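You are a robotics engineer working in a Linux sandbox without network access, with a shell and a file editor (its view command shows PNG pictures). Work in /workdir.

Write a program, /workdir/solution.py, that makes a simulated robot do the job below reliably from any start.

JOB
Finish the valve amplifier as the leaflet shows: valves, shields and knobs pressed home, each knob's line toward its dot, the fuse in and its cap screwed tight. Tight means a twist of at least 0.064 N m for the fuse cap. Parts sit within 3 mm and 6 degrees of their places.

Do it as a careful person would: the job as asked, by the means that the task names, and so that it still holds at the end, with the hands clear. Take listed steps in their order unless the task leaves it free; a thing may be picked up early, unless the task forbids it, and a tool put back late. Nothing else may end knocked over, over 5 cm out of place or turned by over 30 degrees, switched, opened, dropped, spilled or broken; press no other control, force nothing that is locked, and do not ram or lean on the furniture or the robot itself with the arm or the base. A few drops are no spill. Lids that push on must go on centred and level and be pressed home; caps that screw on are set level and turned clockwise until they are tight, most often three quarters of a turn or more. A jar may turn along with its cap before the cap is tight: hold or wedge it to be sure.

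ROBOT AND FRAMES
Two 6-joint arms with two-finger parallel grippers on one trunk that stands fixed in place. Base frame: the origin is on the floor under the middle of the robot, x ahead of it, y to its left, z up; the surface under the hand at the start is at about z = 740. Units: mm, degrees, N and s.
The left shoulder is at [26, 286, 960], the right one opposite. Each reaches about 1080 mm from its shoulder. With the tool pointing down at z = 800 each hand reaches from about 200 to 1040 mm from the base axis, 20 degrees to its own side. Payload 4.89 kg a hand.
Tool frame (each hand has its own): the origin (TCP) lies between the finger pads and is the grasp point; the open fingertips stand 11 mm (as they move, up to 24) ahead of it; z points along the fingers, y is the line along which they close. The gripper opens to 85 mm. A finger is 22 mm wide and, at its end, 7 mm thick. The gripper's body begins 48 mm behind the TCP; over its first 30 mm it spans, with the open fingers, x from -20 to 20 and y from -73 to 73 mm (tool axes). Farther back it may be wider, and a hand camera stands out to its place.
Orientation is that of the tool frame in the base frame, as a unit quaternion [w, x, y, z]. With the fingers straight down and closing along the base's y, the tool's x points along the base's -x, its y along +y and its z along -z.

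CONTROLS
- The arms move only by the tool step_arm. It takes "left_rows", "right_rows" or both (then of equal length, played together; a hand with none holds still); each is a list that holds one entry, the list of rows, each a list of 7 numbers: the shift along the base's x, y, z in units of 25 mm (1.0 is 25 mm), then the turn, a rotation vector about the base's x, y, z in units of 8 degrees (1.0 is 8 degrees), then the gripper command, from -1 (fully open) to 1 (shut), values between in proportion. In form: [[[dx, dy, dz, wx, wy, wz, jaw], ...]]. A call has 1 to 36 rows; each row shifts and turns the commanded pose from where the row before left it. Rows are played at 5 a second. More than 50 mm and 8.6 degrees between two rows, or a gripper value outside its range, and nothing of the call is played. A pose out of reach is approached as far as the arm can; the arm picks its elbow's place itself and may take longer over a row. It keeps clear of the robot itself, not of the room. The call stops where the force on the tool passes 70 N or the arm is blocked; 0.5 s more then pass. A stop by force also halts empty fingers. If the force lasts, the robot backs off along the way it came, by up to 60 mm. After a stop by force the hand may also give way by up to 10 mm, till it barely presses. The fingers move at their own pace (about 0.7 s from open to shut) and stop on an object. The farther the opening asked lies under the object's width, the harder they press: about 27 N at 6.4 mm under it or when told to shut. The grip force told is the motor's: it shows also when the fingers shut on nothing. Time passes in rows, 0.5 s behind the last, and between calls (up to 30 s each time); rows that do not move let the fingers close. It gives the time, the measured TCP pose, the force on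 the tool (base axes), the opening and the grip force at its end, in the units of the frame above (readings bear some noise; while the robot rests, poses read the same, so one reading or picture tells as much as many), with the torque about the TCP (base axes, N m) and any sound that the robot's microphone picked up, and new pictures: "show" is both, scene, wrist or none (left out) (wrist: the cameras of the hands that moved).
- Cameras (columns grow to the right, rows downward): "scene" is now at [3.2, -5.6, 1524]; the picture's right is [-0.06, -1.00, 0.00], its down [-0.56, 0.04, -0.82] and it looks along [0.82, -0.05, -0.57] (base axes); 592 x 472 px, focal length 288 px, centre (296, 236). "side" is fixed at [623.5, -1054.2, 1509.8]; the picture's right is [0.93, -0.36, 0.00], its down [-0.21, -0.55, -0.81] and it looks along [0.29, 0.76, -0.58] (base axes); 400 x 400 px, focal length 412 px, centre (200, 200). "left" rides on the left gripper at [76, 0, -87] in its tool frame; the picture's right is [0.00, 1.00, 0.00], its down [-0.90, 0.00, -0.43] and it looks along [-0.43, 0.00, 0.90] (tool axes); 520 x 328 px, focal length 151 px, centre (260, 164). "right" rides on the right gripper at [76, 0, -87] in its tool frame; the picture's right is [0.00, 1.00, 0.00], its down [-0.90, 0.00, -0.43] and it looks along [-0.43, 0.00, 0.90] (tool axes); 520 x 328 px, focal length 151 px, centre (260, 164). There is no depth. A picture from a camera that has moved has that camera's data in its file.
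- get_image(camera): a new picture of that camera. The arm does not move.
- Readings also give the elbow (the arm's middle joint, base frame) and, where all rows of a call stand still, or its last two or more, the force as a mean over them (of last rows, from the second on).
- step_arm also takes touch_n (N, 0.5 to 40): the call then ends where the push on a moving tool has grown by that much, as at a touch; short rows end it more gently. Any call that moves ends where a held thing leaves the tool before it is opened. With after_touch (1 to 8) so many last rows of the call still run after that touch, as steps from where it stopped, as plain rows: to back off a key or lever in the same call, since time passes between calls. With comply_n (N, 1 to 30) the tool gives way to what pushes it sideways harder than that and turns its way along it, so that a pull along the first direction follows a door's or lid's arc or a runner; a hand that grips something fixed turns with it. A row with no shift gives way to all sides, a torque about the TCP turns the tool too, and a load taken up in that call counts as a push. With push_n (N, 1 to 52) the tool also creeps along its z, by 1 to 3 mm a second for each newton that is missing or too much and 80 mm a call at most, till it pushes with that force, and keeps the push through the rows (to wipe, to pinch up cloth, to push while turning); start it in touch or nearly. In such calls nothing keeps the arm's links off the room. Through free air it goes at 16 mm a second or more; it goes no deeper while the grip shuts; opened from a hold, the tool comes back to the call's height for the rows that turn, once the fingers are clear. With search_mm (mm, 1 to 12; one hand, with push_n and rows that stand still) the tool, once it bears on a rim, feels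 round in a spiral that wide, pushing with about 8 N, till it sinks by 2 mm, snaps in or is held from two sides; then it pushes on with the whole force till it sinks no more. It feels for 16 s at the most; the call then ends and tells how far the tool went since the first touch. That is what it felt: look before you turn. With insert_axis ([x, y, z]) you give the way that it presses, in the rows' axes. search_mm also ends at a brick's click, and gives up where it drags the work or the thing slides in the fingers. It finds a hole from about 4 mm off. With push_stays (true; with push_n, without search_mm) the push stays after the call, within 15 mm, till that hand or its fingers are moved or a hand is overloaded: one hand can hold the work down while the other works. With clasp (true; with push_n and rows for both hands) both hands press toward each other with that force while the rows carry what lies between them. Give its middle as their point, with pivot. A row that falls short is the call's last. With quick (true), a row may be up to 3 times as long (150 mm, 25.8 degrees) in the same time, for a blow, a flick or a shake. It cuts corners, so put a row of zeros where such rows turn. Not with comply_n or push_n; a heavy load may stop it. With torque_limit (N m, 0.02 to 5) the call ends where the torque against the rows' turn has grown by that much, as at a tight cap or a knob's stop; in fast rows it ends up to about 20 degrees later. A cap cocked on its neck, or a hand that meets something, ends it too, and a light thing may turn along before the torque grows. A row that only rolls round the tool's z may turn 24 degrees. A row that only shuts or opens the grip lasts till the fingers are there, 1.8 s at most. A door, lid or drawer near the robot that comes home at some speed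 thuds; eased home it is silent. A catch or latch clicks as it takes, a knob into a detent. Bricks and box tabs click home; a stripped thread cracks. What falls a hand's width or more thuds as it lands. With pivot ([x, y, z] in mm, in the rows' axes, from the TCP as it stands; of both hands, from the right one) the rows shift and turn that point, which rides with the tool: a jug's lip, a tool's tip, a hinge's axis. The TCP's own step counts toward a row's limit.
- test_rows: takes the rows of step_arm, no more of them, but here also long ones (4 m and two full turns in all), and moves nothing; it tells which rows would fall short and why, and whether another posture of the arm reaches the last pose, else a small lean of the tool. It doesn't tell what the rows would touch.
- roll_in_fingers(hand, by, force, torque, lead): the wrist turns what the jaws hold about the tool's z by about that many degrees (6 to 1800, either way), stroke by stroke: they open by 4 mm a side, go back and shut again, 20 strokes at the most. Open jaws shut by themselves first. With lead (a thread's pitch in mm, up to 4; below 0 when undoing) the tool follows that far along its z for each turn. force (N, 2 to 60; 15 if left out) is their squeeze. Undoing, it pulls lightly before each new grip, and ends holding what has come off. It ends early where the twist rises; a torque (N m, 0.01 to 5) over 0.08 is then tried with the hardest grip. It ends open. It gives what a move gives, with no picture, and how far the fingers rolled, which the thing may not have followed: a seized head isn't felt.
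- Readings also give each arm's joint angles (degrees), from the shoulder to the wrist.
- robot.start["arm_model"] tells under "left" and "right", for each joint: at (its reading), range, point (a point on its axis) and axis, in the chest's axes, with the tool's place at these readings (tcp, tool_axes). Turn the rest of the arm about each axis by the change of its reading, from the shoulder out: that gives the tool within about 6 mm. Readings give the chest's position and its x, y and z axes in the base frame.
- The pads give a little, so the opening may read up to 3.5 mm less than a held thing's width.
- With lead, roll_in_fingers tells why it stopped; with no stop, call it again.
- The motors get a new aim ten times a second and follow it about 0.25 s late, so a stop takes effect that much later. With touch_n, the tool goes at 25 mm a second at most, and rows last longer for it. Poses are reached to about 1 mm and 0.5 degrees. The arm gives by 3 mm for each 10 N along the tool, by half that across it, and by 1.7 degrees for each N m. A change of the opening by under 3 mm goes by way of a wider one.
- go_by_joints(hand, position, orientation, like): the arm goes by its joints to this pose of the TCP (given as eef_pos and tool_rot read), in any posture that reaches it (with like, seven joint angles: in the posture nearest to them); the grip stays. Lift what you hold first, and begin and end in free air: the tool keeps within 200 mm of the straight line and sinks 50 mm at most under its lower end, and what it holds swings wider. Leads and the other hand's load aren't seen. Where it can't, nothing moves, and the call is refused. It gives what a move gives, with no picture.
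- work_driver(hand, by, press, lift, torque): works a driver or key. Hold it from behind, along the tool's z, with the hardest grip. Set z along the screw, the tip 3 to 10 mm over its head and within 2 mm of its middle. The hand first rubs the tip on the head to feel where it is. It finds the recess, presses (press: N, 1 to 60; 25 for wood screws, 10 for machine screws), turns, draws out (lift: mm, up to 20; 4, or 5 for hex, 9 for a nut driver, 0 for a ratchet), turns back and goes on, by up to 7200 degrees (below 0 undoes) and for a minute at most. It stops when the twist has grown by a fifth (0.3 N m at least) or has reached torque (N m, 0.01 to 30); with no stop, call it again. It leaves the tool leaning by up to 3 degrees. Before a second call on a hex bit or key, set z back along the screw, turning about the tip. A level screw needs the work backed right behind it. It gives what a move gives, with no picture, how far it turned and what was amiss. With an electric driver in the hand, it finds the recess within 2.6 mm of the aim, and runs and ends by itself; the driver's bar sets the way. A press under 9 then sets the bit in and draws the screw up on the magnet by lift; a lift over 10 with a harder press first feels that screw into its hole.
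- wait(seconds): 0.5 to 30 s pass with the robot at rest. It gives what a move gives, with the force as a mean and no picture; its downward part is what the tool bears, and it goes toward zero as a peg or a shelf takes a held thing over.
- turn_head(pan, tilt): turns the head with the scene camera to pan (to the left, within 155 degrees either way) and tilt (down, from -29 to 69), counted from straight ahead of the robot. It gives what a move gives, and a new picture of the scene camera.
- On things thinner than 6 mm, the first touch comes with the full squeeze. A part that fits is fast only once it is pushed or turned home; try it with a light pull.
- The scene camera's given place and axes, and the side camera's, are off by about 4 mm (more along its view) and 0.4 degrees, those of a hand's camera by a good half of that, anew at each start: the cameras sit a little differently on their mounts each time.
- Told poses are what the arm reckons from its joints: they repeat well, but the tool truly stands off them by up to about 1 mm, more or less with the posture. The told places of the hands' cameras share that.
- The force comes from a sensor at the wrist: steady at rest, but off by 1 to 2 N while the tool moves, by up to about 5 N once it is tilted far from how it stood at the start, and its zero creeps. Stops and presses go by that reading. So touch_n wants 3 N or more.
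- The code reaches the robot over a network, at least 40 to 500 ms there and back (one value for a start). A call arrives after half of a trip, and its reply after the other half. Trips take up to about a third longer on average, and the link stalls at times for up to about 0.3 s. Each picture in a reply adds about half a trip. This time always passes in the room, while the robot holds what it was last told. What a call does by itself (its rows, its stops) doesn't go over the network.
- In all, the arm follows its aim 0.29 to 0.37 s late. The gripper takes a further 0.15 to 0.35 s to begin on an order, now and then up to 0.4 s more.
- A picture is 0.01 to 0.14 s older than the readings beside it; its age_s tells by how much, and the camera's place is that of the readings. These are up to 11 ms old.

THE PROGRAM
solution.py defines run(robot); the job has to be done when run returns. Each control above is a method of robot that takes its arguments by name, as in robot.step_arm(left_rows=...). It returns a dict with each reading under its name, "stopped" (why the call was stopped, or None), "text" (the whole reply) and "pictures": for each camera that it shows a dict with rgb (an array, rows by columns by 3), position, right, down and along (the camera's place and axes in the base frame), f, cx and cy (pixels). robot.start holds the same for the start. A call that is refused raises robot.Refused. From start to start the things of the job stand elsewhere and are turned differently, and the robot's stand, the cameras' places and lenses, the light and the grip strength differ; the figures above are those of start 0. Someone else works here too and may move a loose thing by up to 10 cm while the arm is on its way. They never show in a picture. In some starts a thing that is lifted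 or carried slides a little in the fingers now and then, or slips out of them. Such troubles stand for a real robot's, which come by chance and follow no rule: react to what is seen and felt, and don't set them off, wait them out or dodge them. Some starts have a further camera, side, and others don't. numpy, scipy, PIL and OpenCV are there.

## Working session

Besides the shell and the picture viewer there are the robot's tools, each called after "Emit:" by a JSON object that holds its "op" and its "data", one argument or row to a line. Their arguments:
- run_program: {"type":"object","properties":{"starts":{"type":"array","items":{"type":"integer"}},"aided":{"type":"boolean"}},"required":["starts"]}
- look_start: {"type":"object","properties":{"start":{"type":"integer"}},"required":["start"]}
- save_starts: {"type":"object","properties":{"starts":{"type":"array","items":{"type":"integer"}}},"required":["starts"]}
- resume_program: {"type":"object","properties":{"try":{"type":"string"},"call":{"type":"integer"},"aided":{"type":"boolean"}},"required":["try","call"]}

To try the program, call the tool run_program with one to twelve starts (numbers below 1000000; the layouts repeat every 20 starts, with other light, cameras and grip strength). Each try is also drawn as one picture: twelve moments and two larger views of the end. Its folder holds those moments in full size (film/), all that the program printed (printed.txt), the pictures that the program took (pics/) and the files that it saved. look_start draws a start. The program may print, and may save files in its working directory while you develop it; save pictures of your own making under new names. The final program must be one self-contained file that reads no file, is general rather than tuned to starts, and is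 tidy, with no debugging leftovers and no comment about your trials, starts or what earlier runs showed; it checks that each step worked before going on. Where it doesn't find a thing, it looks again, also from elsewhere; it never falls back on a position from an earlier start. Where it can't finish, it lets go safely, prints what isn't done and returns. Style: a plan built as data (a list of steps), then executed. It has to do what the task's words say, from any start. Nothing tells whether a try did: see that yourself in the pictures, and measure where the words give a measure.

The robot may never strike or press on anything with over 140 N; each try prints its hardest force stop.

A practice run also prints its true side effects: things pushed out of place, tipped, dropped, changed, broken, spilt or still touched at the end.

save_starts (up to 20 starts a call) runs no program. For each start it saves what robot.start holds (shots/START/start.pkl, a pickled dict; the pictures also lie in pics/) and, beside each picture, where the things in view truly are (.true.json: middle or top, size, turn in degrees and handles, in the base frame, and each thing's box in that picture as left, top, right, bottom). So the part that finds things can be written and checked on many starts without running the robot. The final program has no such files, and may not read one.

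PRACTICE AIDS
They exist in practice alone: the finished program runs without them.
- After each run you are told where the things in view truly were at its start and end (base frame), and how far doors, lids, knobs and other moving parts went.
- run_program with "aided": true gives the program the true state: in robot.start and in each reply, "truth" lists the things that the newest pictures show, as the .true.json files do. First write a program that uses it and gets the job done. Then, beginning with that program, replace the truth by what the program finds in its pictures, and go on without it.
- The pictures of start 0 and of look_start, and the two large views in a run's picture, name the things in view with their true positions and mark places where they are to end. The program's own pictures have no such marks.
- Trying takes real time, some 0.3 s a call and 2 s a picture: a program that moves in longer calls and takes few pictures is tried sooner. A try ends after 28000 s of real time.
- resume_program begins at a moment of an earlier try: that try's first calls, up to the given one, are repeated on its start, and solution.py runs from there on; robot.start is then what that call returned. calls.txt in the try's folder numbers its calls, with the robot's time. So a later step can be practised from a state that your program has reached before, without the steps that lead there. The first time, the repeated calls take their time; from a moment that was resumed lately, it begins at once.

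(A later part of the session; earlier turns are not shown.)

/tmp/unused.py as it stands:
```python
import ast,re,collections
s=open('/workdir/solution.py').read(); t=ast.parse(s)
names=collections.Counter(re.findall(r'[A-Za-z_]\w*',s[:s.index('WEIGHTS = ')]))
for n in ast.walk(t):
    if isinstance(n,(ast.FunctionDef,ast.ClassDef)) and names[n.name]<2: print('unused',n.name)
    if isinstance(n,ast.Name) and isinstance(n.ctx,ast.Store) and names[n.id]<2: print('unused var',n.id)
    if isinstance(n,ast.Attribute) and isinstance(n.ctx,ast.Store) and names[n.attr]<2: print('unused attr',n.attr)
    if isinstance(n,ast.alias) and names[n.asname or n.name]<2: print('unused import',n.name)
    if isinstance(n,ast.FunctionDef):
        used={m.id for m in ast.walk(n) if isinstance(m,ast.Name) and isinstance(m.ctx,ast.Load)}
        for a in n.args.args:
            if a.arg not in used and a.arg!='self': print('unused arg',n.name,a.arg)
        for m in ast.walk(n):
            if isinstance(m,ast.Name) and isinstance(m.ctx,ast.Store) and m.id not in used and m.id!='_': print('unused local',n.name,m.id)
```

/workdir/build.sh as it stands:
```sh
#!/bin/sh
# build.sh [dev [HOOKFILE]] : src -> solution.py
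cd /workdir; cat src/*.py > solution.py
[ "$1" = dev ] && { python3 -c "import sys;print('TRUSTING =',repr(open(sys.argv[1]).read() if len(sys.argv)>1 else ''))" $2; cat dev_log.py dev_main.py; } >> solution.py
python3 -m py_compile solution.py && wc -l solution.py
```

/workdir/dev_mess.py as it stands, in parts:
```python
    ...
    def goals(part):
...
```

```bash
cd /workdir; for s in 140 141 142 145 147 148 150 152 154 157; do echo == $s; awk '/DROP fuse/{f=1} f' runs/021_start$s/notes.txt | grep -e "DROP fuse \[" -e "pick_up [lr]" -e "close_on" -e "RAISED" -e "press" | grep -v "RAISED Trouble('DROP" | sed -e 's/np.float64//g' -e 's/  */ /g' | cut -c1-110 | grep -v "step_arm" ; done | head -190
```

```text
== 140
37 100 DROP fuse [687.7 194.7 828.7]
60 157 pick_up right fuse [690.4 191. 782.3] tilt 0.0 pitch 0.0 cost 6.0 fuse
61 162 close_on err [ 0.1 -0.3 0.3] tilt 0/0 open 18
65 170 close_on -> True 6.4
66 171 DROP fuse [690.1 190.7 841.4]
89 228 pick_up right fuse [689.8 187.9 782.2] tilt 0.0 pitch 0.0 cost 5.6 fuse
90 232 close_on err [-0.7 -0.1 0.2] tilt 0/0 open 18
94 240 close_on -> True 6.4
99 255 press -> False foot [86. -8.7 1.4]
101 258 press_top fuse err [ -0.2 1.5 -45.6] tilt 0/1
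107 269 press_top ->
== 141
42 112 DROP fuse [587.8 345.1 828.1]
84 220 pick_up left fuse [586.2 366.5 770. ] tilt 89.7 pitch 60.0 cost 21.6 [440.6 120.2 739.1]
85 225 close_on err [-1.1 1.1 1. ] tilt 91/90 open 13
89 232 close_on -> True 6.2
96 250 pick_up left fuse [438.3 122.8 755.1] tilt 0.0 pitch 0.0 cost 3.0 fuse
97 253 close_on err [-0.1 0.2 -0.9] tilt 0/180 open 18
101 260 close_on -> True 6.2
102 261 DROP fuse [438.9 123.2 814.3]
148 385 pick_up left fuse [440.6 122.9 754.5] tilt 0.0 pitch 0.0 cost 3.8 fuse
149 388 close_on err [ 0.3 0.9 -1.5] tilt 0/180 open 18
153 395 close_on -> True 5.9
158 410 press -> False foot [84.8 -7.6 -1.3]
160 413 press_top fuse err [ -1.2 -1.7 -47.6] tilt 0/179
166 424 press_top ->
== 142
37 117 DROP fuse [688. 345.6 827. ]
67 204 pick_up left fuse [637.5 297.6 750.1] tilt 91.4 pitch 105.0 cost 14.3 [524.1 210.1 741.3]
68 211 close_on err [ 0.4 0.8 -1.7] tilt 91/90 open 18
73 222 close_on -> True 6.0
83 258 pick_up left fuse [539.1 211. 740.9] tilt 89.0 pitch 45.0 cost 7.6 [540.1 210.1 738.1]
85 266 close_on err [ 0.1 1. -2.1] tilt 89/90 open 18
89 274 close_on -> True 6.0
96 293 pick_up left fuse [542.7 212. 754.1] tilt 0.0 pitch 0.0 cost 3.4 fuse
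97 296 close_on err [ 0.7 1.1 -1.9] tilt 0/180 open 18
101 305 close_on -> True 6.0
102 307 DROP fuse [542.7 212.1 813.2]
124 370 pick_up left fuse [544.1 212.1 754.1] tilt 0.0 pitch 0.0 cost 3.9 fuse
125 373 close_on err [ 0.2 0.8 -1.9] tilt 0/180 open 18
129 382 close_on -> True 6.0
134 401 press -> False foot [85.6 -7.5 -1.1]
136 404 press_top fuse err [ -0.2 0.6 -48.3] tilt 0/180
142 418 press_top ->
== 145
38 101 DROP fuse [587.5 344.8 828.1]
65 162 pick_up left fuse [594. 340.4 782.1] tilt 0.0 pitch 0.0 cost 5.0 fuse
66 166 close_on err [-1.2 -0.8 0.1] tilt 0/0 open 18
70 173 close_on -> True 6.1
71 174 DROP fuse [593.8 340.2 841.2]
95 227 pick_up left fuse [595.4 335.9 781.5] tilt 0.0 pitch 0.0 cost 5.2 fuse
96 229 close_on err [-0.4 0.8 -0.5] tilt 0/0 open 18
100 237 close_on -> True 6.4
105 253 press -> False foot [84.4 -7.5 -0.2]
107 256 press_top fuse err [ 1.9 -0.3 -45.9] tilt 0/1
113 268 press_top ->
== 147
37 111 DROP fuse [688.1 345.2 828.1]
94 267 pick_up left fuse [684.2 355.8 768.4] tilt 89.9 pitch 60.0 cost 13.0 [569.9 120.1 738.4]
95 273 close_on err [ 0.2 -1.2 -0.6] tilt 90/90 open 18
99 281 close_on -> True 6.1
106 300 pick_up left fuse [570.4 122.4 754.4] tilt 0.0 pitch 0.0 cost 3.9 fuse
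107 304 close_on err [ 0.6 0.1 -1.6] tilt 0/0 open 18
111 313 close_on -> True 6.4
112 314 DROP fuse [570.6 122.1 813.5]
142 402 pick_up left fuse [584.2 145. 742. ] tilt 89.0 pitch 45.0 cost 8.0 [539.5 59.6 739.1]
143 408 close_on err [ 0.5 -0. -1.1] tilt 89/90 open 18
147 416 close_on -> True 6.1
154 436 pick_up left fuse [540.6 59.9 755.1] tilt 0.0 pitch 0.0 cost 4.1 fuse
155 439 close_on err [-0.5 0.4 -0.9] tilt 0/180 open 18
159 448 close_on -> True 6.1
164 464 press -> False foot [85.4 -6.9 -0.5]
166 468 press_top fuse err [ 0.5 1.1 -46.6] tilt 0/180
172 481 press_top ->
== 148
38 101 DROP fuse [587.9 194.7 829. ]
60 149 pick_up left fuse [587.7 194.7 770. ] tilt 0.0 pitch 0.0 cost 5.2 fuse
61 151 close_on err [-0.4 -0.5 1. ] tilt 0/0 open 18
65 159 close_on -> True 5.9
66 160 DROP fuse [587.6 194.5 829.1]
96 236 pick_up left fuse [591.9 187. 782.2] tilt 0.0 pitch 0.0 cost 5.5 fuse
97 238 close_on err [ 0.4 -0.1 0.2] tilt 0/0 open 18
101 246 close_on -> True 6.3
106 262 press -> False foot [84.4 -7.1 -0.3]
108 265 press_top fuse err [ 0.3 -0.6 -45.7] tilt 0/1
115 284 press_top ->
== 150
36 99 DROP fuse [538.8 194.6 828.7]
68 175 pick_up left rectifier valve [495.9 176.6 788.6] tilt 0.0 pitch 0.0 cost 3.3 [390.6 59.9 739.6]
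69 181 close_on err [ 0.7 -0.4 -0.4] tilt 0/0 open 44
73 190 close_on -> True 29.7
83 216 pick_up left fuse [539. 206.3 769.6] tilt 89.2 pitch 105.0 cost 19.3 [404.8 179.8 742.8]
84 221 close_on err [ 1. -1.7 0.6] tilt 89/90 open 18
88 229 close_on -> True 6.0
98 260 pick_up right fuse [422.8 179.9 742.4] tilt 90.5 pitch 105.0 cost 16.1 [404.8 179.8 742.8]
100 271 close_on err [ 0.4 -0.3 -0.6] tilt 90/90 open 18
104 279 close_on -> True 6.0
141 404 pick_up right fuse [422.3 179.8 742.3] tilt 90.5 pitch 52.0 cost 9.7 [420.6 -60.5 739.3]
143 414 close_on err [11.3 79.8 -0.7] tilt 90/90 open 18
148 423 close_on -> False 18.0
156 452 pick_up left fuse [412.2 100. 742.2] tilt 90.4 pitch 105.0 cost 15.3 [436.6 -60.5 742.5]
157 459 close_on err [ 1.2 -0. -0.8] tilt 90/90 open 18
161 466 close_on -> True 6.0
172 501 pick_up right fuse [420.4 -60. 742.4] tilt 89.9 pitch 60.0 cost 9.8 [420.6 -60.5 739.3]
173 507 close_on err [ 0.4 -0. -0.6] tilt 90/90 open 18
177 515 close_on -> True 6.0
184 532 pick_up right fuse [421.9 -60.5 755.3] tilt 0.0 pitch 0.0 cost 3.7 fuse
185 536 close_on err [-0.1 -0.1 -0.7] tilt 0/0 open 18
189 544 close_on -> True 6.0
190 545 DROP fuse [421.9 -60.1 814.4]
210 596 pick_up right fuse [423.6 -61.2 755.3] tilt 0.0 pitch 0.0 cost 3.8 fuse
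211 599 close_on err [ 0.5 -0.2 -0.7] tilt 0/0 open 18
215 607 close_on -> True 6.0
220 623 press -> False foot [85.5 -7.1 -0.2]
222 626 press_top fuse err [ 1. -1.1 -46.2] tilt 0/1
228 638 press_top ->
== 152
37 93 DROP fuse [687.5 244. 828.7]
67 155 pick_up left fuse [687.3 245.8 769.5] tilt 0.0 pitch 0.0 cost 6.4 fuse
68 158 close_on err [ -1.2 -22.5 0.5] tilt 0/90 open 18
73 167 close_on -> False 17.9
80 184 pick_up left fuse [688.4 261.8 769.6] tilt 89.6 pitch 45.0 cost 10.2 [539.8 80.4 739.2]
86 204 pick_up left fuse [688.3 262.7 769.6] tilt 89.3 pitch 52.0 cost 13.9 [539.8 80.4 739.2]
87 208 close_on err [-0.7 -3.3 0.6] tilt 89/90 open 18
91 216 close_on -> True 6.0
99 238 pick_up right fuse [536.5 81.2 755.2] tilt 0.0 pitch 0.0 cost 4.2 fuse
100 241 close_on err [-1.3 -0.8 -0.8] tilt 0/180 open 18
104 248 close_on -> True 6.5
105 249 DROP fuse [536.7 81.2 814.3]
127 307 pick_up right fuse [542.8 83.3 755.2] tilt 0.0 pitch 0.0 cost 4.2 fuse
128 309 close_on err [-0.9 0.1 -0.8] tilt 0/180 open 18
132 316 close_on -> True 6.5
137 333 press -> False foot [85.2 -6.8 -1.7]
139 336 press_top fuse err [ -1.5 0.6 -46.1] tilt 0/180
145 348 press_top ->
== 154
37 100 DROP fuse [638.3 294. 827.3]
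68 173 pick_up left fuse [639.2 308. 768.6] tilt 90.2 pitch 45.0 cost 12.3 [490.6 99.4 738.5]
69 178 close_on err [ 1. 0. -0.4] tilt 90/90 open 18
73 186 close_on -> True 5.9
81 207 pick_up left fuse [490. 100.2 754.5] tilt 0.0 pitch 0.0 cost 3.9 fuse
82 210 close_on err [ 0.3 -1. -1.5] tilt 0/180 open 18
86 217 close_on -> True 6.4
87 219 DROP fuse [490.3 100. 813.7]
109 271 pick_up left fuse [498.5 103.2 754.5] tilt 0.0 pitch 0.0 cost 4.0 fuse
110 274 close_on err [ 0.2 -1.3 -1.5] tilt 0/180 open 18
114 282 close_on -> True 6.4
119 298 press -> False foot [83.8 -7.5 -1.4]
121 301 press_top fuse err [ 0. -0.6 -46.7] tilt 0/180
128 321 press_top ->
== 157
41 125 DROP fuse [635.9 344.9 828.1]
75 218 pick_up left fuse [642.3 358.6 769.6] tilt 91.1 pitch 45.0 cost 12.6 [488.6 149.7 738.5]
76 224 close_on err [-1.7 1.6 0.6] tilt 91/90 open 18
80 233 close_on -> True 5.9
88 258 pick_up left fuse [489.4 150. 754.5] tilt 0.0 pitch 0.0 cost 4.0 fuse
89 262 close_on err [-1.5 0.8 -1.5] tilt 0/180 open 18
93 270 close_on -> True 5.9
94 272 DROP fuse [489.5 149.8 813.7]
121 346 pick_up left fuse [490.9 151.5 754.1] tilt 0.0 pitch 0.0 cost 4.2 fuse
122 349 close_on err [-0.6 0.8 -1.9] tilt 0/180 open 18
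126 358 close_on -> True 5.9
131 376 press -> False foot [85.2 -7. -1.7]
133 380 press_top fuse err [ -0.7 0.2 -47.6] tilt 0/179
139 394 press_top ->
```

```bash
cd /workdir && ./build.sh && cp solution.py keep_clean2.py && awk 'length>120' solution.py | wc -l; python3 /tmp/unused.py 2>&1 | tail -5
```

```text
2492 solution.py
0
unused __matmul__
```

Emit:
{"op": "run_program", "data": {
  "starts": [300,301,302,303,304,305,306,307,308,309,310,311]
}}

```text
start 300: the program ran to its end; ended at 867 s after 293 calls; force stops 0; side effects: none; picture: runs/022_start300/film.png
truly, at the start (base frame, mm): power valve middle [676.0, 282.0, 799.0], turned 83.0 degrees; power valve middle [906.0, -11.0, 799.0], turned 127.0 degrees; rectifier valve middle [906.0, 101.0, 789.0], turned -60.0 degrees; small valve middle [735.0, 225.0, 788.0], turned -90.0 degrees; small valve middle [800.0, 225.0, 788.0], turned -90.0 degrees; small valve middle [865.0, 225.0, 788.0], turned -90.0 degrees; valve shield middle [921.0, -102.0, 781.0], turned -124.0 degrees; valve shield middle [900.0, -227.0, 781.0], turned 43.0 degrees; valve shield middle [932.0, -379.0, 781.0], turned -180.0 degrees; fuse cap middle [923.0, -469.0, 761.0], turned -142.0 degrees; control knob middle [784.0, -310.0, 758.0], turned -102.0 degrees; control knob middle [776.0, -408.0, 758.0], turned 26.0 degrees; control knob middle [735.0, -536.0, 749.0], turned -103.0 degrees; control knob middle [659.0, -440.0, 758.0], turned 16.0 degrees; amplifier chassis middle [760.0, -70.0, 800.0], turned -90.0 degrees; valve rack middle [785.0, 195.0, 757.0], turned -90.0 degrees
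truly, at the end (base frame, mm): power valve middle [818.0, -8.0, 844.0], turned 8.0 degrees; power valve middle [818.0, -70.0, 844.0], turned 157.0 degrees; rectifier valve middle [818.0, -133.0, 834.0], turned -135.0 degrees; small valve middle [752.0, -15.0, 823.0], turned -121.0 degrees; small valve middle [752.0, -75.0, 823.0], turned -121.0 degrees; small valve middle [752.0, 44.0, 823.0], turned -90.0 degrees; valve shield middle [752.0, -75.0, 829.0], turned -139.0 degrees; valve shield middle [752.0, 45.0, 829.0], turned 44.0 degrees; valve shield middle [752.0, -15.0, 829.0], turned -135.0 degrees; fuse cap middle [752.0, -155.0, 817.0], turned -123.0 degrees; control knob middle [696.0, 50.0, 806.0], turned -90.0 degrees; control knob middle [696.0, -80.0, 806.0], turned -91.0 degrees; control knob middle [696.0, -15.0, 806.0], turned -89.0 degrees; control knob middle [696.0, -145.0, 806.0], turned -89.0 degrees
The amplifier is finished.

start 301: the program ran to its end; ended at 975 s after 328 calls; force stops 0; side effects: none; picture: runs/022_start301/film.png
truly, at the start (base frame, mm): power valve middle [494.0, 398.0, 761.0], turned -87.0 degrees; power valve middle [514.0, 324.0, 790.0], turned -99.0 degrees; rectifier valve middle [577.0, 451.0, 789.0], turned 77.0 degrees; small valve middle [635.0, 375.0, 788.0], turned -90.0 degrees; small valve middle [700.0, 375.0, 788.0], turned -90.0 degrees; small valve middle [765.0, 375.0, 788.0], turned -90.0 degrees; valve shield middle [537.0, -55.0, 781.0], turned 177.0 degrees; valve shield middle [788.0, -160.0, 781.0], turned 19.0 degrees; valve shield middle [599.0, -131.0, 781.0], turned 53.0 degrees; fuse cap middle [584.0, -307.0, 761.0], turned 13.0 degrees; control knob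 middle [654.0, -270.0, 758.0], turned -74.0 degrees; control knob middle [540.0, -116.0, 758.0], turned 166.0 degrees; control knob middle [804.0, 100.0, 758.0], turned 88.0 degrees; control knob middle [791.0, -12.0, 758.0], turned 113.0 degrees; valve rack middle [685.0, 345.0, 757.0], turned -90.0 degrees; amplifier chassis middle [660.0, 80.0, 800.0], turned -90.0 degrees
truly, at the end (base frame, mm): power valve middle [718.0, 80.0, 844.0], turned 19.0 degrees; power valve middle [718.0, 142.0, 844.0], turned -174.0 degrees; rectifier valve middle [718.0, 18.0, 834.0], turned -13.0 degrees; valve shield middle [652.0, 135.0, 829.0], turned 132.0 degrees; valve shield middle [652.0, 75.0, 829.0], turned 49.0 degrees; valve shield middle [652.0, 195.0, 829.0], turned 112.0 degrees; fuse cap middle [652.0, -5.0, 817.0], turned 17.0 degrees; control knob middle [596.0, 200.0, 806.0], turned -90.0 degrees; control knob middle [596.0, 135.0, 806.0], turned -91.0 degrees; control knob middle [596.0, 70.0, 806.0], turned -92.0 degrees; control knob middle [596.0, 5.0, 806.0], turned -90.0 degrees
The amplifier is finished.

start 302: the program ran to its end; ended at 986 s after 294 calls; force stops 0; side effects: none; picture: runs/022_start302/film.png
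truly, at the start (base frame, mm): power valve middle [832.0, 444.0, 799.0], turned 46.0 degrees; power valve middle [929.0, 142.0, 799.0], turned 176.0 degrees; rectifier valve middle [606.0, 109.0, 780.0], turned -109.0 degrees; small valve middle [735.0, 375.0, 788.0], turned -90.0 degrees; small valve middle [800.0, 375.0, 788.0], turned -90.0 degrees; small valve middle [865.0, 375.0, 788.0], turned -90.0 degrees; valve shield middle [830.0, -311.0, 781.0], turned 165.0 degrees; valve shield middle [607.0, -363.0, 772.0], turned 139.0 degrees; valve shield middle [760.0, -118.0, 781.0], turned -35.0 degrees; fuse cap middle [735.0, -242.0, 761.0], turned -95.0 degrees; control knob middle [909.0, -202.0, 758.0], turned 49.0 degrees; control knob middle [586.0, -36.0, 749.0], turned 73.0 degrees; control knob middle [916.0, -311.0, 758.0], turned 147.0 degrees; control knob middle [935.0, -154.0, 758.0], turned -104.0 degrees; valve rack middle [785.0, 345.0, 757.0], turned -90.0 degrees; amplifier chassis middle [760.0, 80.0, 800.0], turned -90.0 degrees
truly, at the end (base frame, mm): power valve middle [818.0, 142.0, 844.0], turned -44.0 degrees; power valve middle [818.0, 80.0, 844.0], turned 146.0 degrees; rectifier valve middle [818.0, 18.0, 834.0], turned -169.0 degrees; valve shield middle [752.0, 75.0, 829.0], turned -150.0 degrees; valve shield middle [752.0, 135.0, 829.0], turned -143.0 degrees; valve shield middle [752.0, 195.0, 829.0], turned 55.0 degrees; fuse cap middle [752.0, -5.0, 817.0], turned -92.0 degrees; control knob middle [696.0, 70.0, 806.0], turned -89.0 degrees; control knob middle [696.0, 5.0, 806.0], turned -91.0 degrees; control knob middle [696.0, 200.0, 806.0], turned -90.0 degrees; control knob middle [696.0, 135.0, 806.0], turned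 -91.0 degrees
The amplifier is finished.

start 303: the program ran to its end; ended at 1650 s after 513 calls; force stops 0; side effects: none; picture: runs/022_start303/film.png
truly, at the start (base frame, mm): amplifier fuse middle [638.0, 195.0, 769.0], turned -90.0 degrees; power valve middle [975.0, 177.0, 755.0], turned -95.0 degrees; power valve middle [931.0, 211.0, 761.0], turned 110.0 degrees; rectifier valve middle [563.0, 97.0, 780.0], turned 55.0 degrees; small valve middle [685.0, 225.0, 788.0], turned -90.0 degrees; small valve middle [750.0, 225.0, 788.0], turned -90.0 degrees; small valve middle [815.0, 225.0, 788.0], turned -90.0 degrees; valve shield middle [613.0, -369.0, 781.0], turned 60.0 degrees; valve shield middle [722.0, -415.0, 781.0], turned 132.0 degrees; valve shield middle [866.0, -245.0, 781.0], turned -179.0 degrees; fuse cap middle [558.0, -107.0, 752.0], turned 19.0 degrees; control knob middle [840.0, -25.0, 758.0], turned -112.0 degrees; control knob middle [847.0, -160.0, 758.0], turned -167.0 degrees; control knob middle [547.0, -157.0, 752.0], turned -91.0 degrees; control knob middle [860.0, -346.0, 758.0], turned -62.0 degrees; amplifier chassis middle [710.0, -70.0, 800.0], turned -90.0 degrees
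truly, at the end (base frame, mm): power valve middle [768.0, -71.0, 844.0], turned -71.0 degrees; power valve middle [768.0, -8.0, 844.0], turned -53.0 degrees; rectifier valve middle [768.0, -132.0, 834.0], turned 100.0 degrees; small valve middle [702.0, -15.0, 823.0], turned -133.0 degrees; small valve middle [702.0, 44.0, 823.0], turned -90.0 degrees; valve shield middle [702.0, 45.0, 829.0], turned 75.0 degrees; valve shield middle [702.0, -15.0, 829.0], turned -168.0 degrees; valve shield middle [702.0, -75.0, 829.0], turned -133.0 degrees; fuse cap middle [702.0, -155.0, 817.0], turned -24.0 degrees; control knob middle [646.0, 50.0, 806.0], turned -88.0 degrees; control knob middle [646.0, -80.0, 806.0], turned -91.0 degrees; control knob middle [646.0, -145.0, 806.0], turned -91.0 degrees; control knob middle [646.0, -15.0, 806.0], turned -91.0 degrees
Couldn't fit the right power valve: the power valve slipped out of the fingers.
Couldn't fit the right power valve: the power valve slipped out of the fingers.
The amplifier is finished.

start 304: the program ran to its end; ended at 1171 s after 367 calls; force stops 0; side effects: none; picture: runs/022_start304/film.png
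truly, at the start (base frame, mm): power valve middle [770.0, 209.0, 798.0], turned 101.0 degrees; power valve middle [891.0, 44.0, 799.0], turned -9.0 degrees; rectifier valve middle [568.0, 268.0, 755.0], turned 84.0 degrees; small valve middle [735.0, 325.0, 788.0], turned -90.0 degrees; small valve middle [800.0, 325.0, 788.0], turned -90.0 degrees; small valve middle [865.0, 325.0, 788.0], turned -90.0 degrees; valve shield middle [916.0, 119.0, 781.0], turned 148.0 degrees; valve shield middle [945.0, -211.0, 781.0], turned -21.0 degrees; valve shield middle [571.0, -222.0, 754.0], turned -89.0 degrees; fuse cap middle [790.0, -349.0, 761.0], turned 10.0 degrees; control knob middle [699.0, -333.0, 758.0], turned -84.0 degrees; control knob middle [916.0, -264.0, 758.0], turned 62.0 degrees; control knob middle [822.0, -234.0, 758.0], turned 87.0 degrees; control knob middle [658.0, -400.0, 755.0], turned -170.0 degrees; valve rack middle [785.0, 295.0, 757.0], turned -90.0 degrees; amplifier chassis middle [760.0, 30.0, 800.0], turned -90.0 degrees
truly, at the end (base frame, mm): amplifier fuse middle [752.0, -55.0, 809.0], turned -105.0 degrees; power valve middle [818.0, 30.0, 844.0], turned 131.0 degrees; power valve middle [818.0, 92.0, 844.0], turned -54.0 degrees; rectifier valve middle [818.0, -32.0, 834.0], turned -145.0 degrees; small valve middle [752.0, 25.0, 823.0], turned -120.0 degrees; valve shield middle [752.0, 145.0, 829.0], turned 177.0 degrees; valve shield middle [752.0, 85.0, 829.0], turned 25.0 degrees; valve shield middle [752.0, 25.0, 829.0], turned 0.0 degrees; fuse cap middle [752.0, -55.0, 817.0], turned 12.0 degrees; control knob middle [696.0, 150.0, 806.0], turned -91.0 degrees; control knob middle [696.0, 20.0, 806.0], turned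 -91.0 degrees; control knob middle [696.0, 85.0, 806.0], turned -93.0 degrees; control knob middle [696.0, -45.0, 806.0], turned -90.0 degrees
The amplifier is finished.

start 305: the program ran to its end; ended at 955 s after 296 calls; force stops 0; side effects: none; picture: runs/022_start305/film.png
truly, at the start (base frame, mm): power valve middle [601.0, 456.0, 799.0], turned 131.0 degrees; power valve middle [791.0, 85.0, 799.0], turned 33.0 degrees; rectifier valve middle [766.0, 432.0, 789.0], turned 9.0 degrees; small valve middle [635.0, 375.0, 788.0], turned -90.0 degrees; small valve middle [700.0, 375.0, 788.0], turned -90.0 degrees; small valve middle [765.0, 375.0, 788.0], turned -90.0 degrees; valve shield middle [831.0, 16.0, 781.0], turned 147.0 degrees; valve shield middle [570.0, -237.0, 781.0], turned -69.0 degrees; valve shield middle [760.0, -169.0, 781.0], turned 73.0 degrees; fuse cap middle [834.0, -300.0, 761.0], turned -81.0 degrees; control knob middle [693.0, -141.0, 758.0], turned 65.0 degrees; control knob middle [841.0, -232.0, 758.0], turned -44.0 degrees; control knob middle [552.0, -120.0, 758.0], turned -5.0 degrees; control knob middle [715.0, -272.0, 758.0], turned 92.0 degrees; valve rack middle [685.0, 345.0, 757.0], turned -90.0 degrees; amplifier chassis middle [660.0, 80.0, 800.0], turned -90.0 degrees
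truly, at the end (base frame, mm): power valve middle [718.0, 142.0, 844.0], turned 41.0 degrees; power valve middle [718.0, 80.0, 844.0], turned -12.0 degrees; rectifier valve middle [718.0, 18.0, 834.0], turned -110.0 degrees; small valve middle [652.0, 135.0, 823.0], turned -135.0 degrees; small valve middle [652.0, 75.0, 823.0], turned -135.0 degrees; valve shield middle [652.0, 195.0, 829.0], turned -153.0 degrees; valve shield middle [652.0, 75.0, 829.0], turned -26.0 degrees; valve shield middle [652.0, 135.0, 829.0], turned 102.0 degrees; fuse cap middle [652.0, -5.0, 817.0], turned -77.0 degrees; control knob middle [596.0, 5.0, 806.0], turned -90.0 degrees; control knob middle [596.0, 200.0, 806.0], turned -91.0 degrees; control knob middle [596.0, 135.0, 806.0], turned -90.0 degrees; control knob middle [596.0, 70.0, 806.0], turned -90.0 degrees
The amplifier is finished.

start 306: the program ran to its end; ended at 900 s after 304 calls; force stops 0; side effects: none; picture: runs/022_start306/film.png
truly, at the start (base frame, mm): power valve middle [645.0, -267.0, 799.0], turned 57.0 degrees; power valve middle [589.0, -218.0, 799.0], turned -73.0 degrees; rectifier valve middle [798.0, -236.0, 789.0], turned 168.0 degrees; small valve middle [765.0, -175.0, 788.0], turned 90.0 degrees; small valve middle [700.0, -175.0, 788.0], turned 90.0 degrees; small valve middle [635.0, -175.0, 788.0], turned 90.0 degrees; valve shield middle [717.0, 603.0, 772.0], turned 161.0 degrees; valve shield middle [822.0, 514.0, 781.0], turned -172.0 degrees; valve shield middle [592.0, 281.0, 781.0], turned 42.0 degrees; fuse cap middle [796.0, 351.0, 761.0], turned 140.0 degrees; control knob middle [576.0, 511.0, 758.0], turned -113.0 degrees; control knob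 middle [605.0, 150.0, 758.0], turned -102.0 degrees; control knob middle [668.0, 492.0, 758.0], turned -176.0 degrees; control knob middle [546.0, 425.0, 758.0], turned 167.0 degrees; amplifier leaflet middle [434.0, 137.0, 873.0], turned 90.0 degrees; amplifier chassis middle [740.0, 120.0, 800.0], turned 90.0 degrees
truly, at the end (base frame, mm): power valve middle [682.0, 120.0, 844.0], turned 116.0 degrees; power valve middle [682.0, 59.0, 844.0], turned 0.0 degrees; rectifier valve middle [682.0, 182.0, 834.0], turned -117.0 degrees; small valve middle [748.0, 125.0, 823.0], turned 120.0 degrees; small valve middle [748.0, 5.0, 823.0], turned 76.0 degrees; valve shield middle [748.0, 65.0, 829.0], turned 84.0 degrees; valve shield middle [748.0, 5.0, 829.0], turned 166.0 degrees; valve shield middle [748.0, 125.0, 829.0], turned 87.0 degrees; fuse cap middle [748.0, 205.0, 817.0], turned 128.0 degrees; control knob middle [804.0, 65.0, 806.0], turned 89.0 degrees; control knob middle [804.0, 130.0, 806.0], turned 90.0 degrees; control knob middle [804.0, 0.0, 806.0], turned 88.0 degrees; control knob middle [804.0, 195.0, 806.0], turned 89.0 degrees
Couldn't fit the shield V2: the valve shield slipped out of the fingers.
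The amplifier is finished.

start 307: the program ran to its end; ended at 970 s after 297 calls; force stops 0; side effects: none; picture: runs/022_start307/film.png
truly, at the start (base frame, mm): power valve middle [896.0, 434.0, 799.0], turned 172.0 degrees; power valve middle [707.0, 459.0, 799.0], turned -114.0 degrees; rectifier valve middle [919.0, 322.0, 789.0], turned -108.0 degrees; small valve middle [735.0, 375.0, 788.0], turned -90.0 degrees; small valve middle [800.0, 375.0, 788.0], turned -90.0 degrees; small valve middle [865.0, 375.0, 788.0], turned -90.0 degrees; valve shield middle [917.0, -128.0, 781.0], turned 74.0 degrees; valve shield middle [630.0, -236.0, 781.0], turned -102.0 degrees; valve shield middle [877.0, -309.0, 781.0], turned 97.0 degrees; fuse cap middle [780.0, -120.0, 761.0], turned 125.0 degrees; control knob middle [687.0, -192.0, 758.0], turned 60.0 degrees; control knob middle [818.0, -346.0, 749.0], turned 45.0 degrees; control knob middle [923.0, -226.0, 758.0], turned -51.0 degrees; control knob middle [816.0, -229.0, 758.0], turned 51.0 degrees; amplifier chassis middle [760.0, 80.0, 800.0], turned -90.0 degrees; amplifier project board middle [790.0, 80.0, 744.0], turned -90.0 degrees
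truly, at the end (base frame, mm): amplifier fuse middle [752.0, -6.0, 809.0], turned -98.0 degrees; power valve middle [818.0, 80.0, 844.0], turned 97.0 degrees; power valve middle [818.0, 142.0, 844.0], turned 156.0 degrees; rectifier valve middle [818.0, 18.0, 834.0], turned 177.0 degrees; small valve middle [752.0, 195.0, 823.0], turned -105.0 degrees; small valve middle [752.0, 135.0, 823.0], turned -120.0 degrees; valve shield middle [752.0, 75.0, 829.0], turned 104.0 degrees; valve shield middle [752.0, 195.0, 829.0], turned -56.0 degrees; valve shield middle [752.0, 135.0, 829.0], turned 143.0 degrees; fuse cap middle [752.0, -5.0, 817.0], turned 52.0 degrees; control knob middle [696.0, 70.0, 806.0], turned -89.0 degrees; control knob middle [696.0, 5.0, 806.0], turned -90.0 degrees; control knob middle [696.0, 200.0, 806.0], turned -90.0 degrees; control knob middle [696.0, 135.0, 806.0], turned -90.0 degrees
The amplifier is finished.

start 308: the program ran to its end; ended at 868 s after 288 calls; force stops 0; side effects: none; picture: runs/022_start308/film.png
truly, at the start (base frame, mm): power valve middle [829.0, 230.0, 799.0], turned 163.0 degrees; power valve middle [666.0, 287.0, 799.0], turned -91.0 degrees; rectifier valve middle [492.0, 81.0, 780.0], turned -69.0 degrees; small valve middle [635.0, 225.0, 788.0], turned -90.0 degrees; small valve middle [700.0, 225.0, 788.0], turned -90.0 degrees; small valve middle [765.0, 225.0, 788.0], turned -90.0 degrees; valve shield middle [535.0, -236.0, 781.0], turned 177.0 degrees; valve shield middle [799.0, -79.0, 781.0], turned -115.0 degrees; valve shield middle [692.0, -468.0, 781.0], turned 40.0 degrees; fuse cap middle [814.0, -450.0, 761.0], turned 146.0 degrees; control knob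 middle [459.0, -136.0, 749.0], turned 177.0 degrees; control knob middle [574.0, -379.0, 758.0], turned 35.0 degrees; control knob middle [630.0, -433.0, 758.0], turned 31.0 degrees; control knob middle [851.0, -403.0, 758.0], turned -102.0 degrees; valve rack middle [685.0, 195.0, 757.0], turned -90.0 degrees; amplifier chassis middle [660.0, -70.0, 800.0], turned -90.0 degrees
truly, at the end (base frame, mm): power valve middle [718.0, -8.0, 844.0], turned 88.0 degrees; power valve middle [718.0, -71.0, 844.0], turned -151.0 degrees; rectifier valve middle [717.0, -132.0, 834.0], turned -39.0 degrees; valve shield middle [652.0, 45.0, 829.0], turned 163.0 degrees; valve shield middle [652.0, -75.0, 829.0], turned -117.0 degrees; valve shield middle [652.0, -15.0, 829.0], turned 99.0 degrees; fuse cap middle [652.0, -155.0, 817.0], turned 133.0 degrees; control knob middle [596.0, -15.0, 806.0], turned -90.0 degrees; control knob middle [596.0, -80.0, 806.0], turned -91.0 degrees; control knob middle [596.0, -145.0, 806.0], turned -89.0 degrees; control knob middle [596.0, 50.0, 806.0], turned -90.0 degrees
The amplifier is finished.

start 309: the program ran to its end; ended at 921 s after 330 calls; force stops 0; side effects: none; picture: runs/022_start309/film.png
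truly, at the start (base frame, mm): power valve middle [608.0, 169.0, 790.0], turned -33.0 degrees; power valve middle [690.0, 418.0, 799.0], turned -169.0 degrees; rectifier valve middle [924.0, 280.0, 789.0], turned 30.0 degrees; small valve middle [735.0, 375.0, 788.0], turned -90.0 degrees; small valve middle [800.0, 375.0, 788.0], turned -90.0 degrees; small valve middle [865.0, 375.0, 788.0], turned -90.0 degrees; valve shield middle [843.0, -228.0, 781.0], turned -115.0 degrees; valve shield middle [755.0, -357.0, 754.0], turned 2.0 degrees; valve shield middle [862.0, -393.0, 772.0], turned 142.0 degrees; fuse cap middle [637.0, -211.0, 761.0], turned -2.0 degrees; control knob middle [773.0, -240.0, 758.0], turned -54.0 degrees; control knob middle [817.0, -127.0, 758.0], turned -141.0 degrees; control knob middle [899.0, 134.0, 758.0], turned 59.0 degrees; control knob middle [812.0, -291.0, 758.0], turned 51.0 degrees; valve rack middle [785.0, 345.0, 757.0], turned -90.0 degrees; amplifier chassis middle [760.0, 80.0, 800.0], turned -90.0 degrees
truly, at the end (base frame, mm): power valve middle [818.0, 142.0, 844.0], turned -92.0 degrees; power valve middle [818.0, 80.0, 844.0], turned 131.0 degrees; rectifier valve middle [818.0, 18.0, 834.0], turned -45.0 degrees; valve shield middle [752.0, 195.0, 829.0], turned -115.0 degrees; valve shield middle [752.0, 75.0, 829.0], turned -83.0 degrees; valve shield middle [752.0, 135.0, 829.0], turned -154.0 degrees; fuse cap middle [752.0, -5.0, 817.0], turned 0.0 degrees; control knob middle [696.0, 200.0, 806.0], turned -91.0 degrees; control knob middle [696.0, 70.0, 806.0], turned -88.0 degrees; control knob middle [696.0, 5.0, 806.0], turned -91.0 degrees; control knob middle [696.0, 135.0, 806.0], turned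 -91.0 degrees
The amplifier is finished.

start 310: the program ran to its end; ended at 788 s after 282 calls; force stops 0; side effects: none; picture: runs/022_start310/film.png
truly, at the start (base frame, mm): power valve middle [677.0, 297.0, 799.0], turned 26.0 degrees; power valve middle [548.0, 309.0, 799.0], turned -44.0 degrees; rectifier valve middle [495.0, 177.0, 789.0], turned -52.0 degrees; small valve middle [585.0, 225.0, 788.0], turned -90.0 degrees; small valve middle [650.0, 225.0, 788.0], turned -90.0 degrees; small valve middle [715.0, 225.0, 788.0], turned -90.0 degrees; valve shield middle [777.0, -108.0, 781.0], turned -135.0 degrees; valve shield middle [863.0, -458.0, 772.0], turned -133.0 degrees; valve shield middle [737.0, -514.0, 772.0], turned -48.0 degrees; fuse cap middle [523.0, -375.0, 761.0], turned -90.0 degrees; control knob middle [690.0, -289.0, 758.0], turned -69.0 degrees; control knob middle [795.0, -384.0, 758.0], turned -23.0 degrees; control knob middle [679.0, -446.0, 758.0], turned -41.0 degrees; control knob middle [603.0, -305.0, 758.0], turned 19.0 degrees; valve rack middle [635.0, 195.0, 757.0], turned -90.0 degrees; amplifier chassis middle [610.0, -70.0, 800.0], turned -90.0 degrees
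truly, at the end (base frame, mm): amplifier fuse middle [602.0, -155.0, 809.0], turned -90.0 degrees; power valve middle [668.0, -70.0, 844.0], turned -34.0 degrees; power valve middle [668.0, -8.0, 844.0], turned -110.0 degrees; rectifier valve middle [668.0, -132.0, 834.0], turned -111.0 degrees; small valve middle [602.0, -75.0, 823.0], turned -120.0 degrees; valve shield middle [602.0, 45.0, 829.0], turned -164.0 degrees; valve shield middle [602.0, -75.0, 829.0], turned -73.0 degrees; valve shield middle [602.0, -15.0, 829.0], turned 12.0 degrees; fuse cap middle [602.0, -155.0, 817.0], turned -73.0 degrees; control knob middle [546.0, -145.0, 806.0], turned -92.0 degrees; control knob middle [546.0, -15.0, 806.0], turned -89.0 degrees; control knob middle [546.0, 50.0, 806.0], turned -91.0 degrees; control knob middle [546.0, -80.0, 806.0], turned -90.0 degrees
The amplifier is finished.

start 311: the program ran to its end; ended at 1017 s after 347 calls; force stops 0; side effects: none; picture: runs/022_start311/film.png
truly, at the start (base frame, mm): power valve middle [741.0, 55.0, 799.0], turned -178.0 degrees; power valve middle [797.0, 284.0, 799.0], turned 83.0 degrees; rectifier valve middle [681.0, 327.0, 789.0], turned 103.0 degrees; small valve middle [585.0, 275.0, 788.0], turned -90.0 degrees; small valve middle [650.0, 275.0, 788.0], turned -90.0 degrees; small valve middle [715.0, 275.0, 788.0], turned -90.0 degrees; valve shield middle [618.0, -374.0, 781.0], turned 169.0 degrees; valve shield middle [734.0, -460.0, 754.0], turned -178.0 degrees; valve shield middle [492.0, -301.0, 781.0], turned -116.0 degrees; fuse cap middle [755.0, -119.0, 761.0], turned -158.0 degrees; control knob middle [552.0, -319.0, 758.0], turned 158.0 degrees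; control knob middle [499.0, -232.0, 758.0], turned 9.0 degrees; control knob middle [383.0, -123.0, 749.0], turned 102.0 degrees; control knob middle [835.0, -286.0, 752.0], turned 52.0 degrees; valve rack middle [635.0, 245.0, 757.0], turned -90.0 degrees; amplifier chassis middle [610.0, -20.0, 800.0], turned -90.0 degrees
truly, at the end (base frame, mm): power valve middle [668.0, -21.0, 844.0], turned 134.0 degrees; power valve middle [668.0, 42.0, 844.0], turned 8.0 degrees; rectifier valve middle [668.0, -83.0, 834.0], turned 27.0 degrees; valve shield middle [602.0, 35.0, 829.0], turned -130.0 degrees; valve shield middle [602.0, -25.0, 829.0], turned -60.0 degrees; valve shield middle [602.0, 95.0, 829.0], turned -116.0 degrees; fuse cap middle [602.0, -105.0, 817.0], turned 175.0 degrees; control knob middle [546.0, 100.0, 806.0], turned -92.0 degrees; control knob middle [546.0, 35.0, 806.0], turned -90.0 degrees; control knob middle [546.0, -30.0, 806.0], turned -93.0 degrees; control knob middle [546.0, -95.0, 806.0], turned -91.0 degrees
The amplifier is finished.
```

View /workdir/runs/022_start303/film.png

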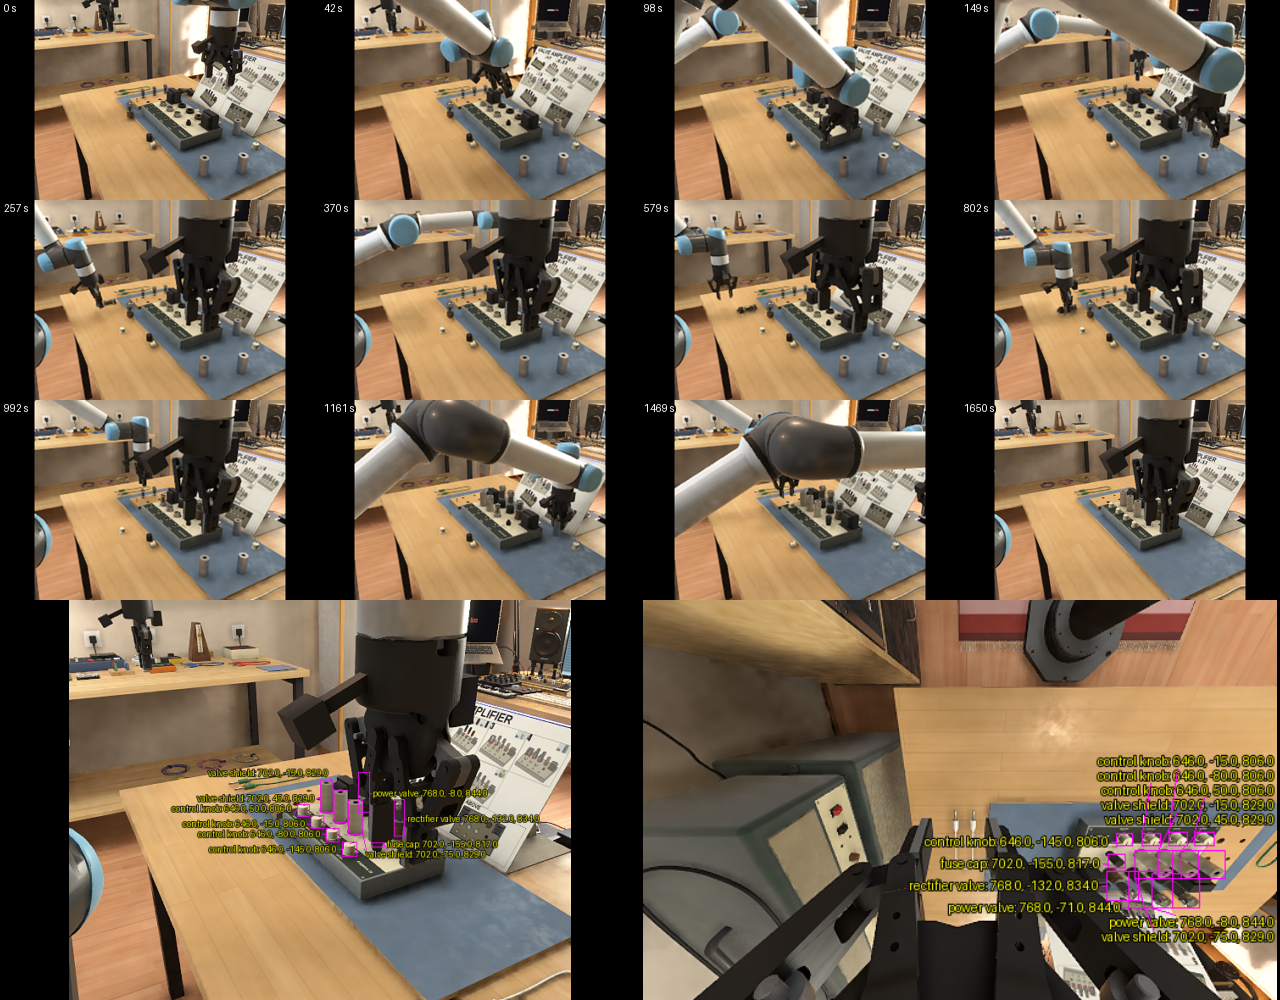

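```bash
cd /workdir; ls runs/022_start303; cat tools/slips.py | head -30; grep -n -i "left the tool" runs/022_start*/calls.txt | cut -c1-220; head -5 runs/022_start303/calls.txt | cut -c1-250
```

```text
calls.txt
film
film.png
pics
printed.txt
solution.py
import pickle,sys,re,numpy as np
for run in sys.argv[1:]:
    L=open(run+'/notes.txt').read().split('\n'); e=pickle.load(open(run+'/extra.pkl','rb')); C={c[0]:c for c in e['calls']}; seen=set()
    for i,l in enumerate(L):
        if 'RAISED' in l and 'slipped' in l and (n:=int(l.split()[0])) not in seen:
            seen.add(n); pk=[x for x in L[:i] if re.search(r'pick_up (left|right)',x)][-1]; arm=pk.split()[3]
            sv=next((x for x in L[i:] if 'survey ->' in x),'')
            print(run[5:],n,l.split()[2],re.sub(r' +',' ',pk)[:75],'| at',C[n][4][arm+'_eef_pos'],[x[:70] for x in C[n][5]],'|',re.sub(r'np.float64','',sv)[:200])
1 1.5 s step_arm
2 3.5 s step_arm
3 5.7 s step_arm
4 12.6 s step_arm
5 15.8 s step_arm
```

```bash
cd /workdir && python3 tools/slips.py $(ls -d runs/016_* runs/017_* runs/020_* runs/021_*) 2>&1 | cut -c1-260; grep -H slipped runs/019_*/printed.txt runs/022_*/printed.txt | cut -c1-140
```

```text
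016_start86 183 pick_up 177 471 pick_up left fuse [ 811.9 -143.9 769.4] tilt 0.0 pitch 15.0 cost 11 | at [804.2, -146.5, 830.9] [] | 198 515 survey -> 15 [] [529.8 137.4 739.2]
016_start95 130 insert 122 322 pick_up left valve shield [ 728.9 -137.3 778.9] tilt 0.0 pitch 0.0  | at [650.7, -23.0, 922.8] ['heard: thud', 'stopped in row 9 (left hand): the held thing left the tool; the comman'] | 153 398 survey -> 15 [('valve shield', [48
016_start99 170 insert 163 477 pick_up left valve shield [ 617.2 -255.1 779.5] tilt 0.0 pitch 0.0  | at [643.5, -128.5, 923.4] ['stopped in row 8 (left hand): the held thing left the tool; the comman'] | 198 572 survey -> 15 [('valve shield', [955.0, -230.0, 7
016_start99 377 pick_up 371 1162 pick_up right control knob [ 934.2 -164.8 750.4] tilt 99.9 pitch 1 | at [930.5, -168.2, 810.9] [] | 398 1240 survey -> 15 [('control knob', [939.0, -166.0, 750.0], 99, (0.61))] [919.   79.3 738.7]
017_start109 272 insert 265 821 pick_up right control knob [ 812. -289.6 756.9] tilt 0.0 pitch 0.0  | at [728.8, -161.0, 898.1] ['heard: thud', 'stopped in row 11 (right hand): the held thing left the tool; the comm'] | 287 876 survey -> 15 [] [974.2  94.8 738
017_start110 128 insert 121 352 pick_up right valve shield [ 863.5 -458.1 770.2] tilt 0.0 pitch 0.0 | at [646.8, -274.0, 963.0] ['heard: thud', 'stopped in row 14 (right hand): the held thing left the tool; the comm'] | 144 410 survey -> 15 [] [818.6 -68.8 738
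020_start127 380 set_down 373 995 pick_up left fuse [686.7 359.6 769.4] tilt 90.4 pitch 45.0 cost 12. | at [673.4, 370.5, 885.8] ['stopped in row 4 (left hand): the held thing left the tool; the comman'] | 404 1074 survey -> 15 [('fuse', [743.0, 374.0, 769.0],
020_start134 266 insert 258 633 pick_up right valve shield [ 661.8 -300.2 779.3] tilt 0.0 pitch 0.0 | at [688.2, -39.5, 937.6] ['heard: thud', 'stopped in row 11 (right hand): the held thing left the tool; the comm'] | 288 699 survey -> 15 [('valve shield', [5
020_start134 377 pick_up 371 901 pick_up left fuse [627.3 300.2 768.7] tilt 88.9 pitch 45.0 cost 19. | at [617.3, 315.3, 801.0] ['stopped in row 3 (left hand): the held thing left the tool; the comman'] | 397 957 survey -> 15 [] [926.3  45.2 738.3]
020_start146 444 insert 437 1179 pick_up left control knob [576. 511.1 757.9] tilt 0.0 pitch 0.0 co | at [752.0, 287.0, 899.5] ['heard: thud', 'stopped in row 15 (left hand): the held thing left the tool; the comma'] | 468 1254 survey -> 15 [('control knob', [
runs/019_start203/printed.txt:Couldn't fit the right power valve: the power valve slipped out of the fingers.
runs/019_start206/printed.txt:Couldn't fit the fuse: the fuse slipped out of the fingers.
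runs/019_start215/printed.txt:Couldn't fit the shield V1: the valve shield slipped out of the fingers.
runs/019_start215/printed.txt:Couldn't fit the bass knob: the control knob slipped out of the fingers.
runs/022_start303/printed.txt:Couldn't fit the right power valve: the power valve slipped out of the fingers.
runs/022_start303/printed.txt:Couldn't fit the right power valve: the power valve slipped out of the fingers.
runs/022_start306/printed.txt:Couldn't fit the shield V2: the valve shield slipped out of the fingers.
```

```bash
cd /workdir && cat > hook_octal.py <<'E'
global _bp, build_plan
_bp = build_plan
def build_plan(f):
    plan = _bp(f); goals = [s.goal for s in plan]
    return plan[:goals.index('fit the rectifier')] + plan[-1:]
E
./build.sh dev hook_octal.py
```

```text
2562 solution.py
```

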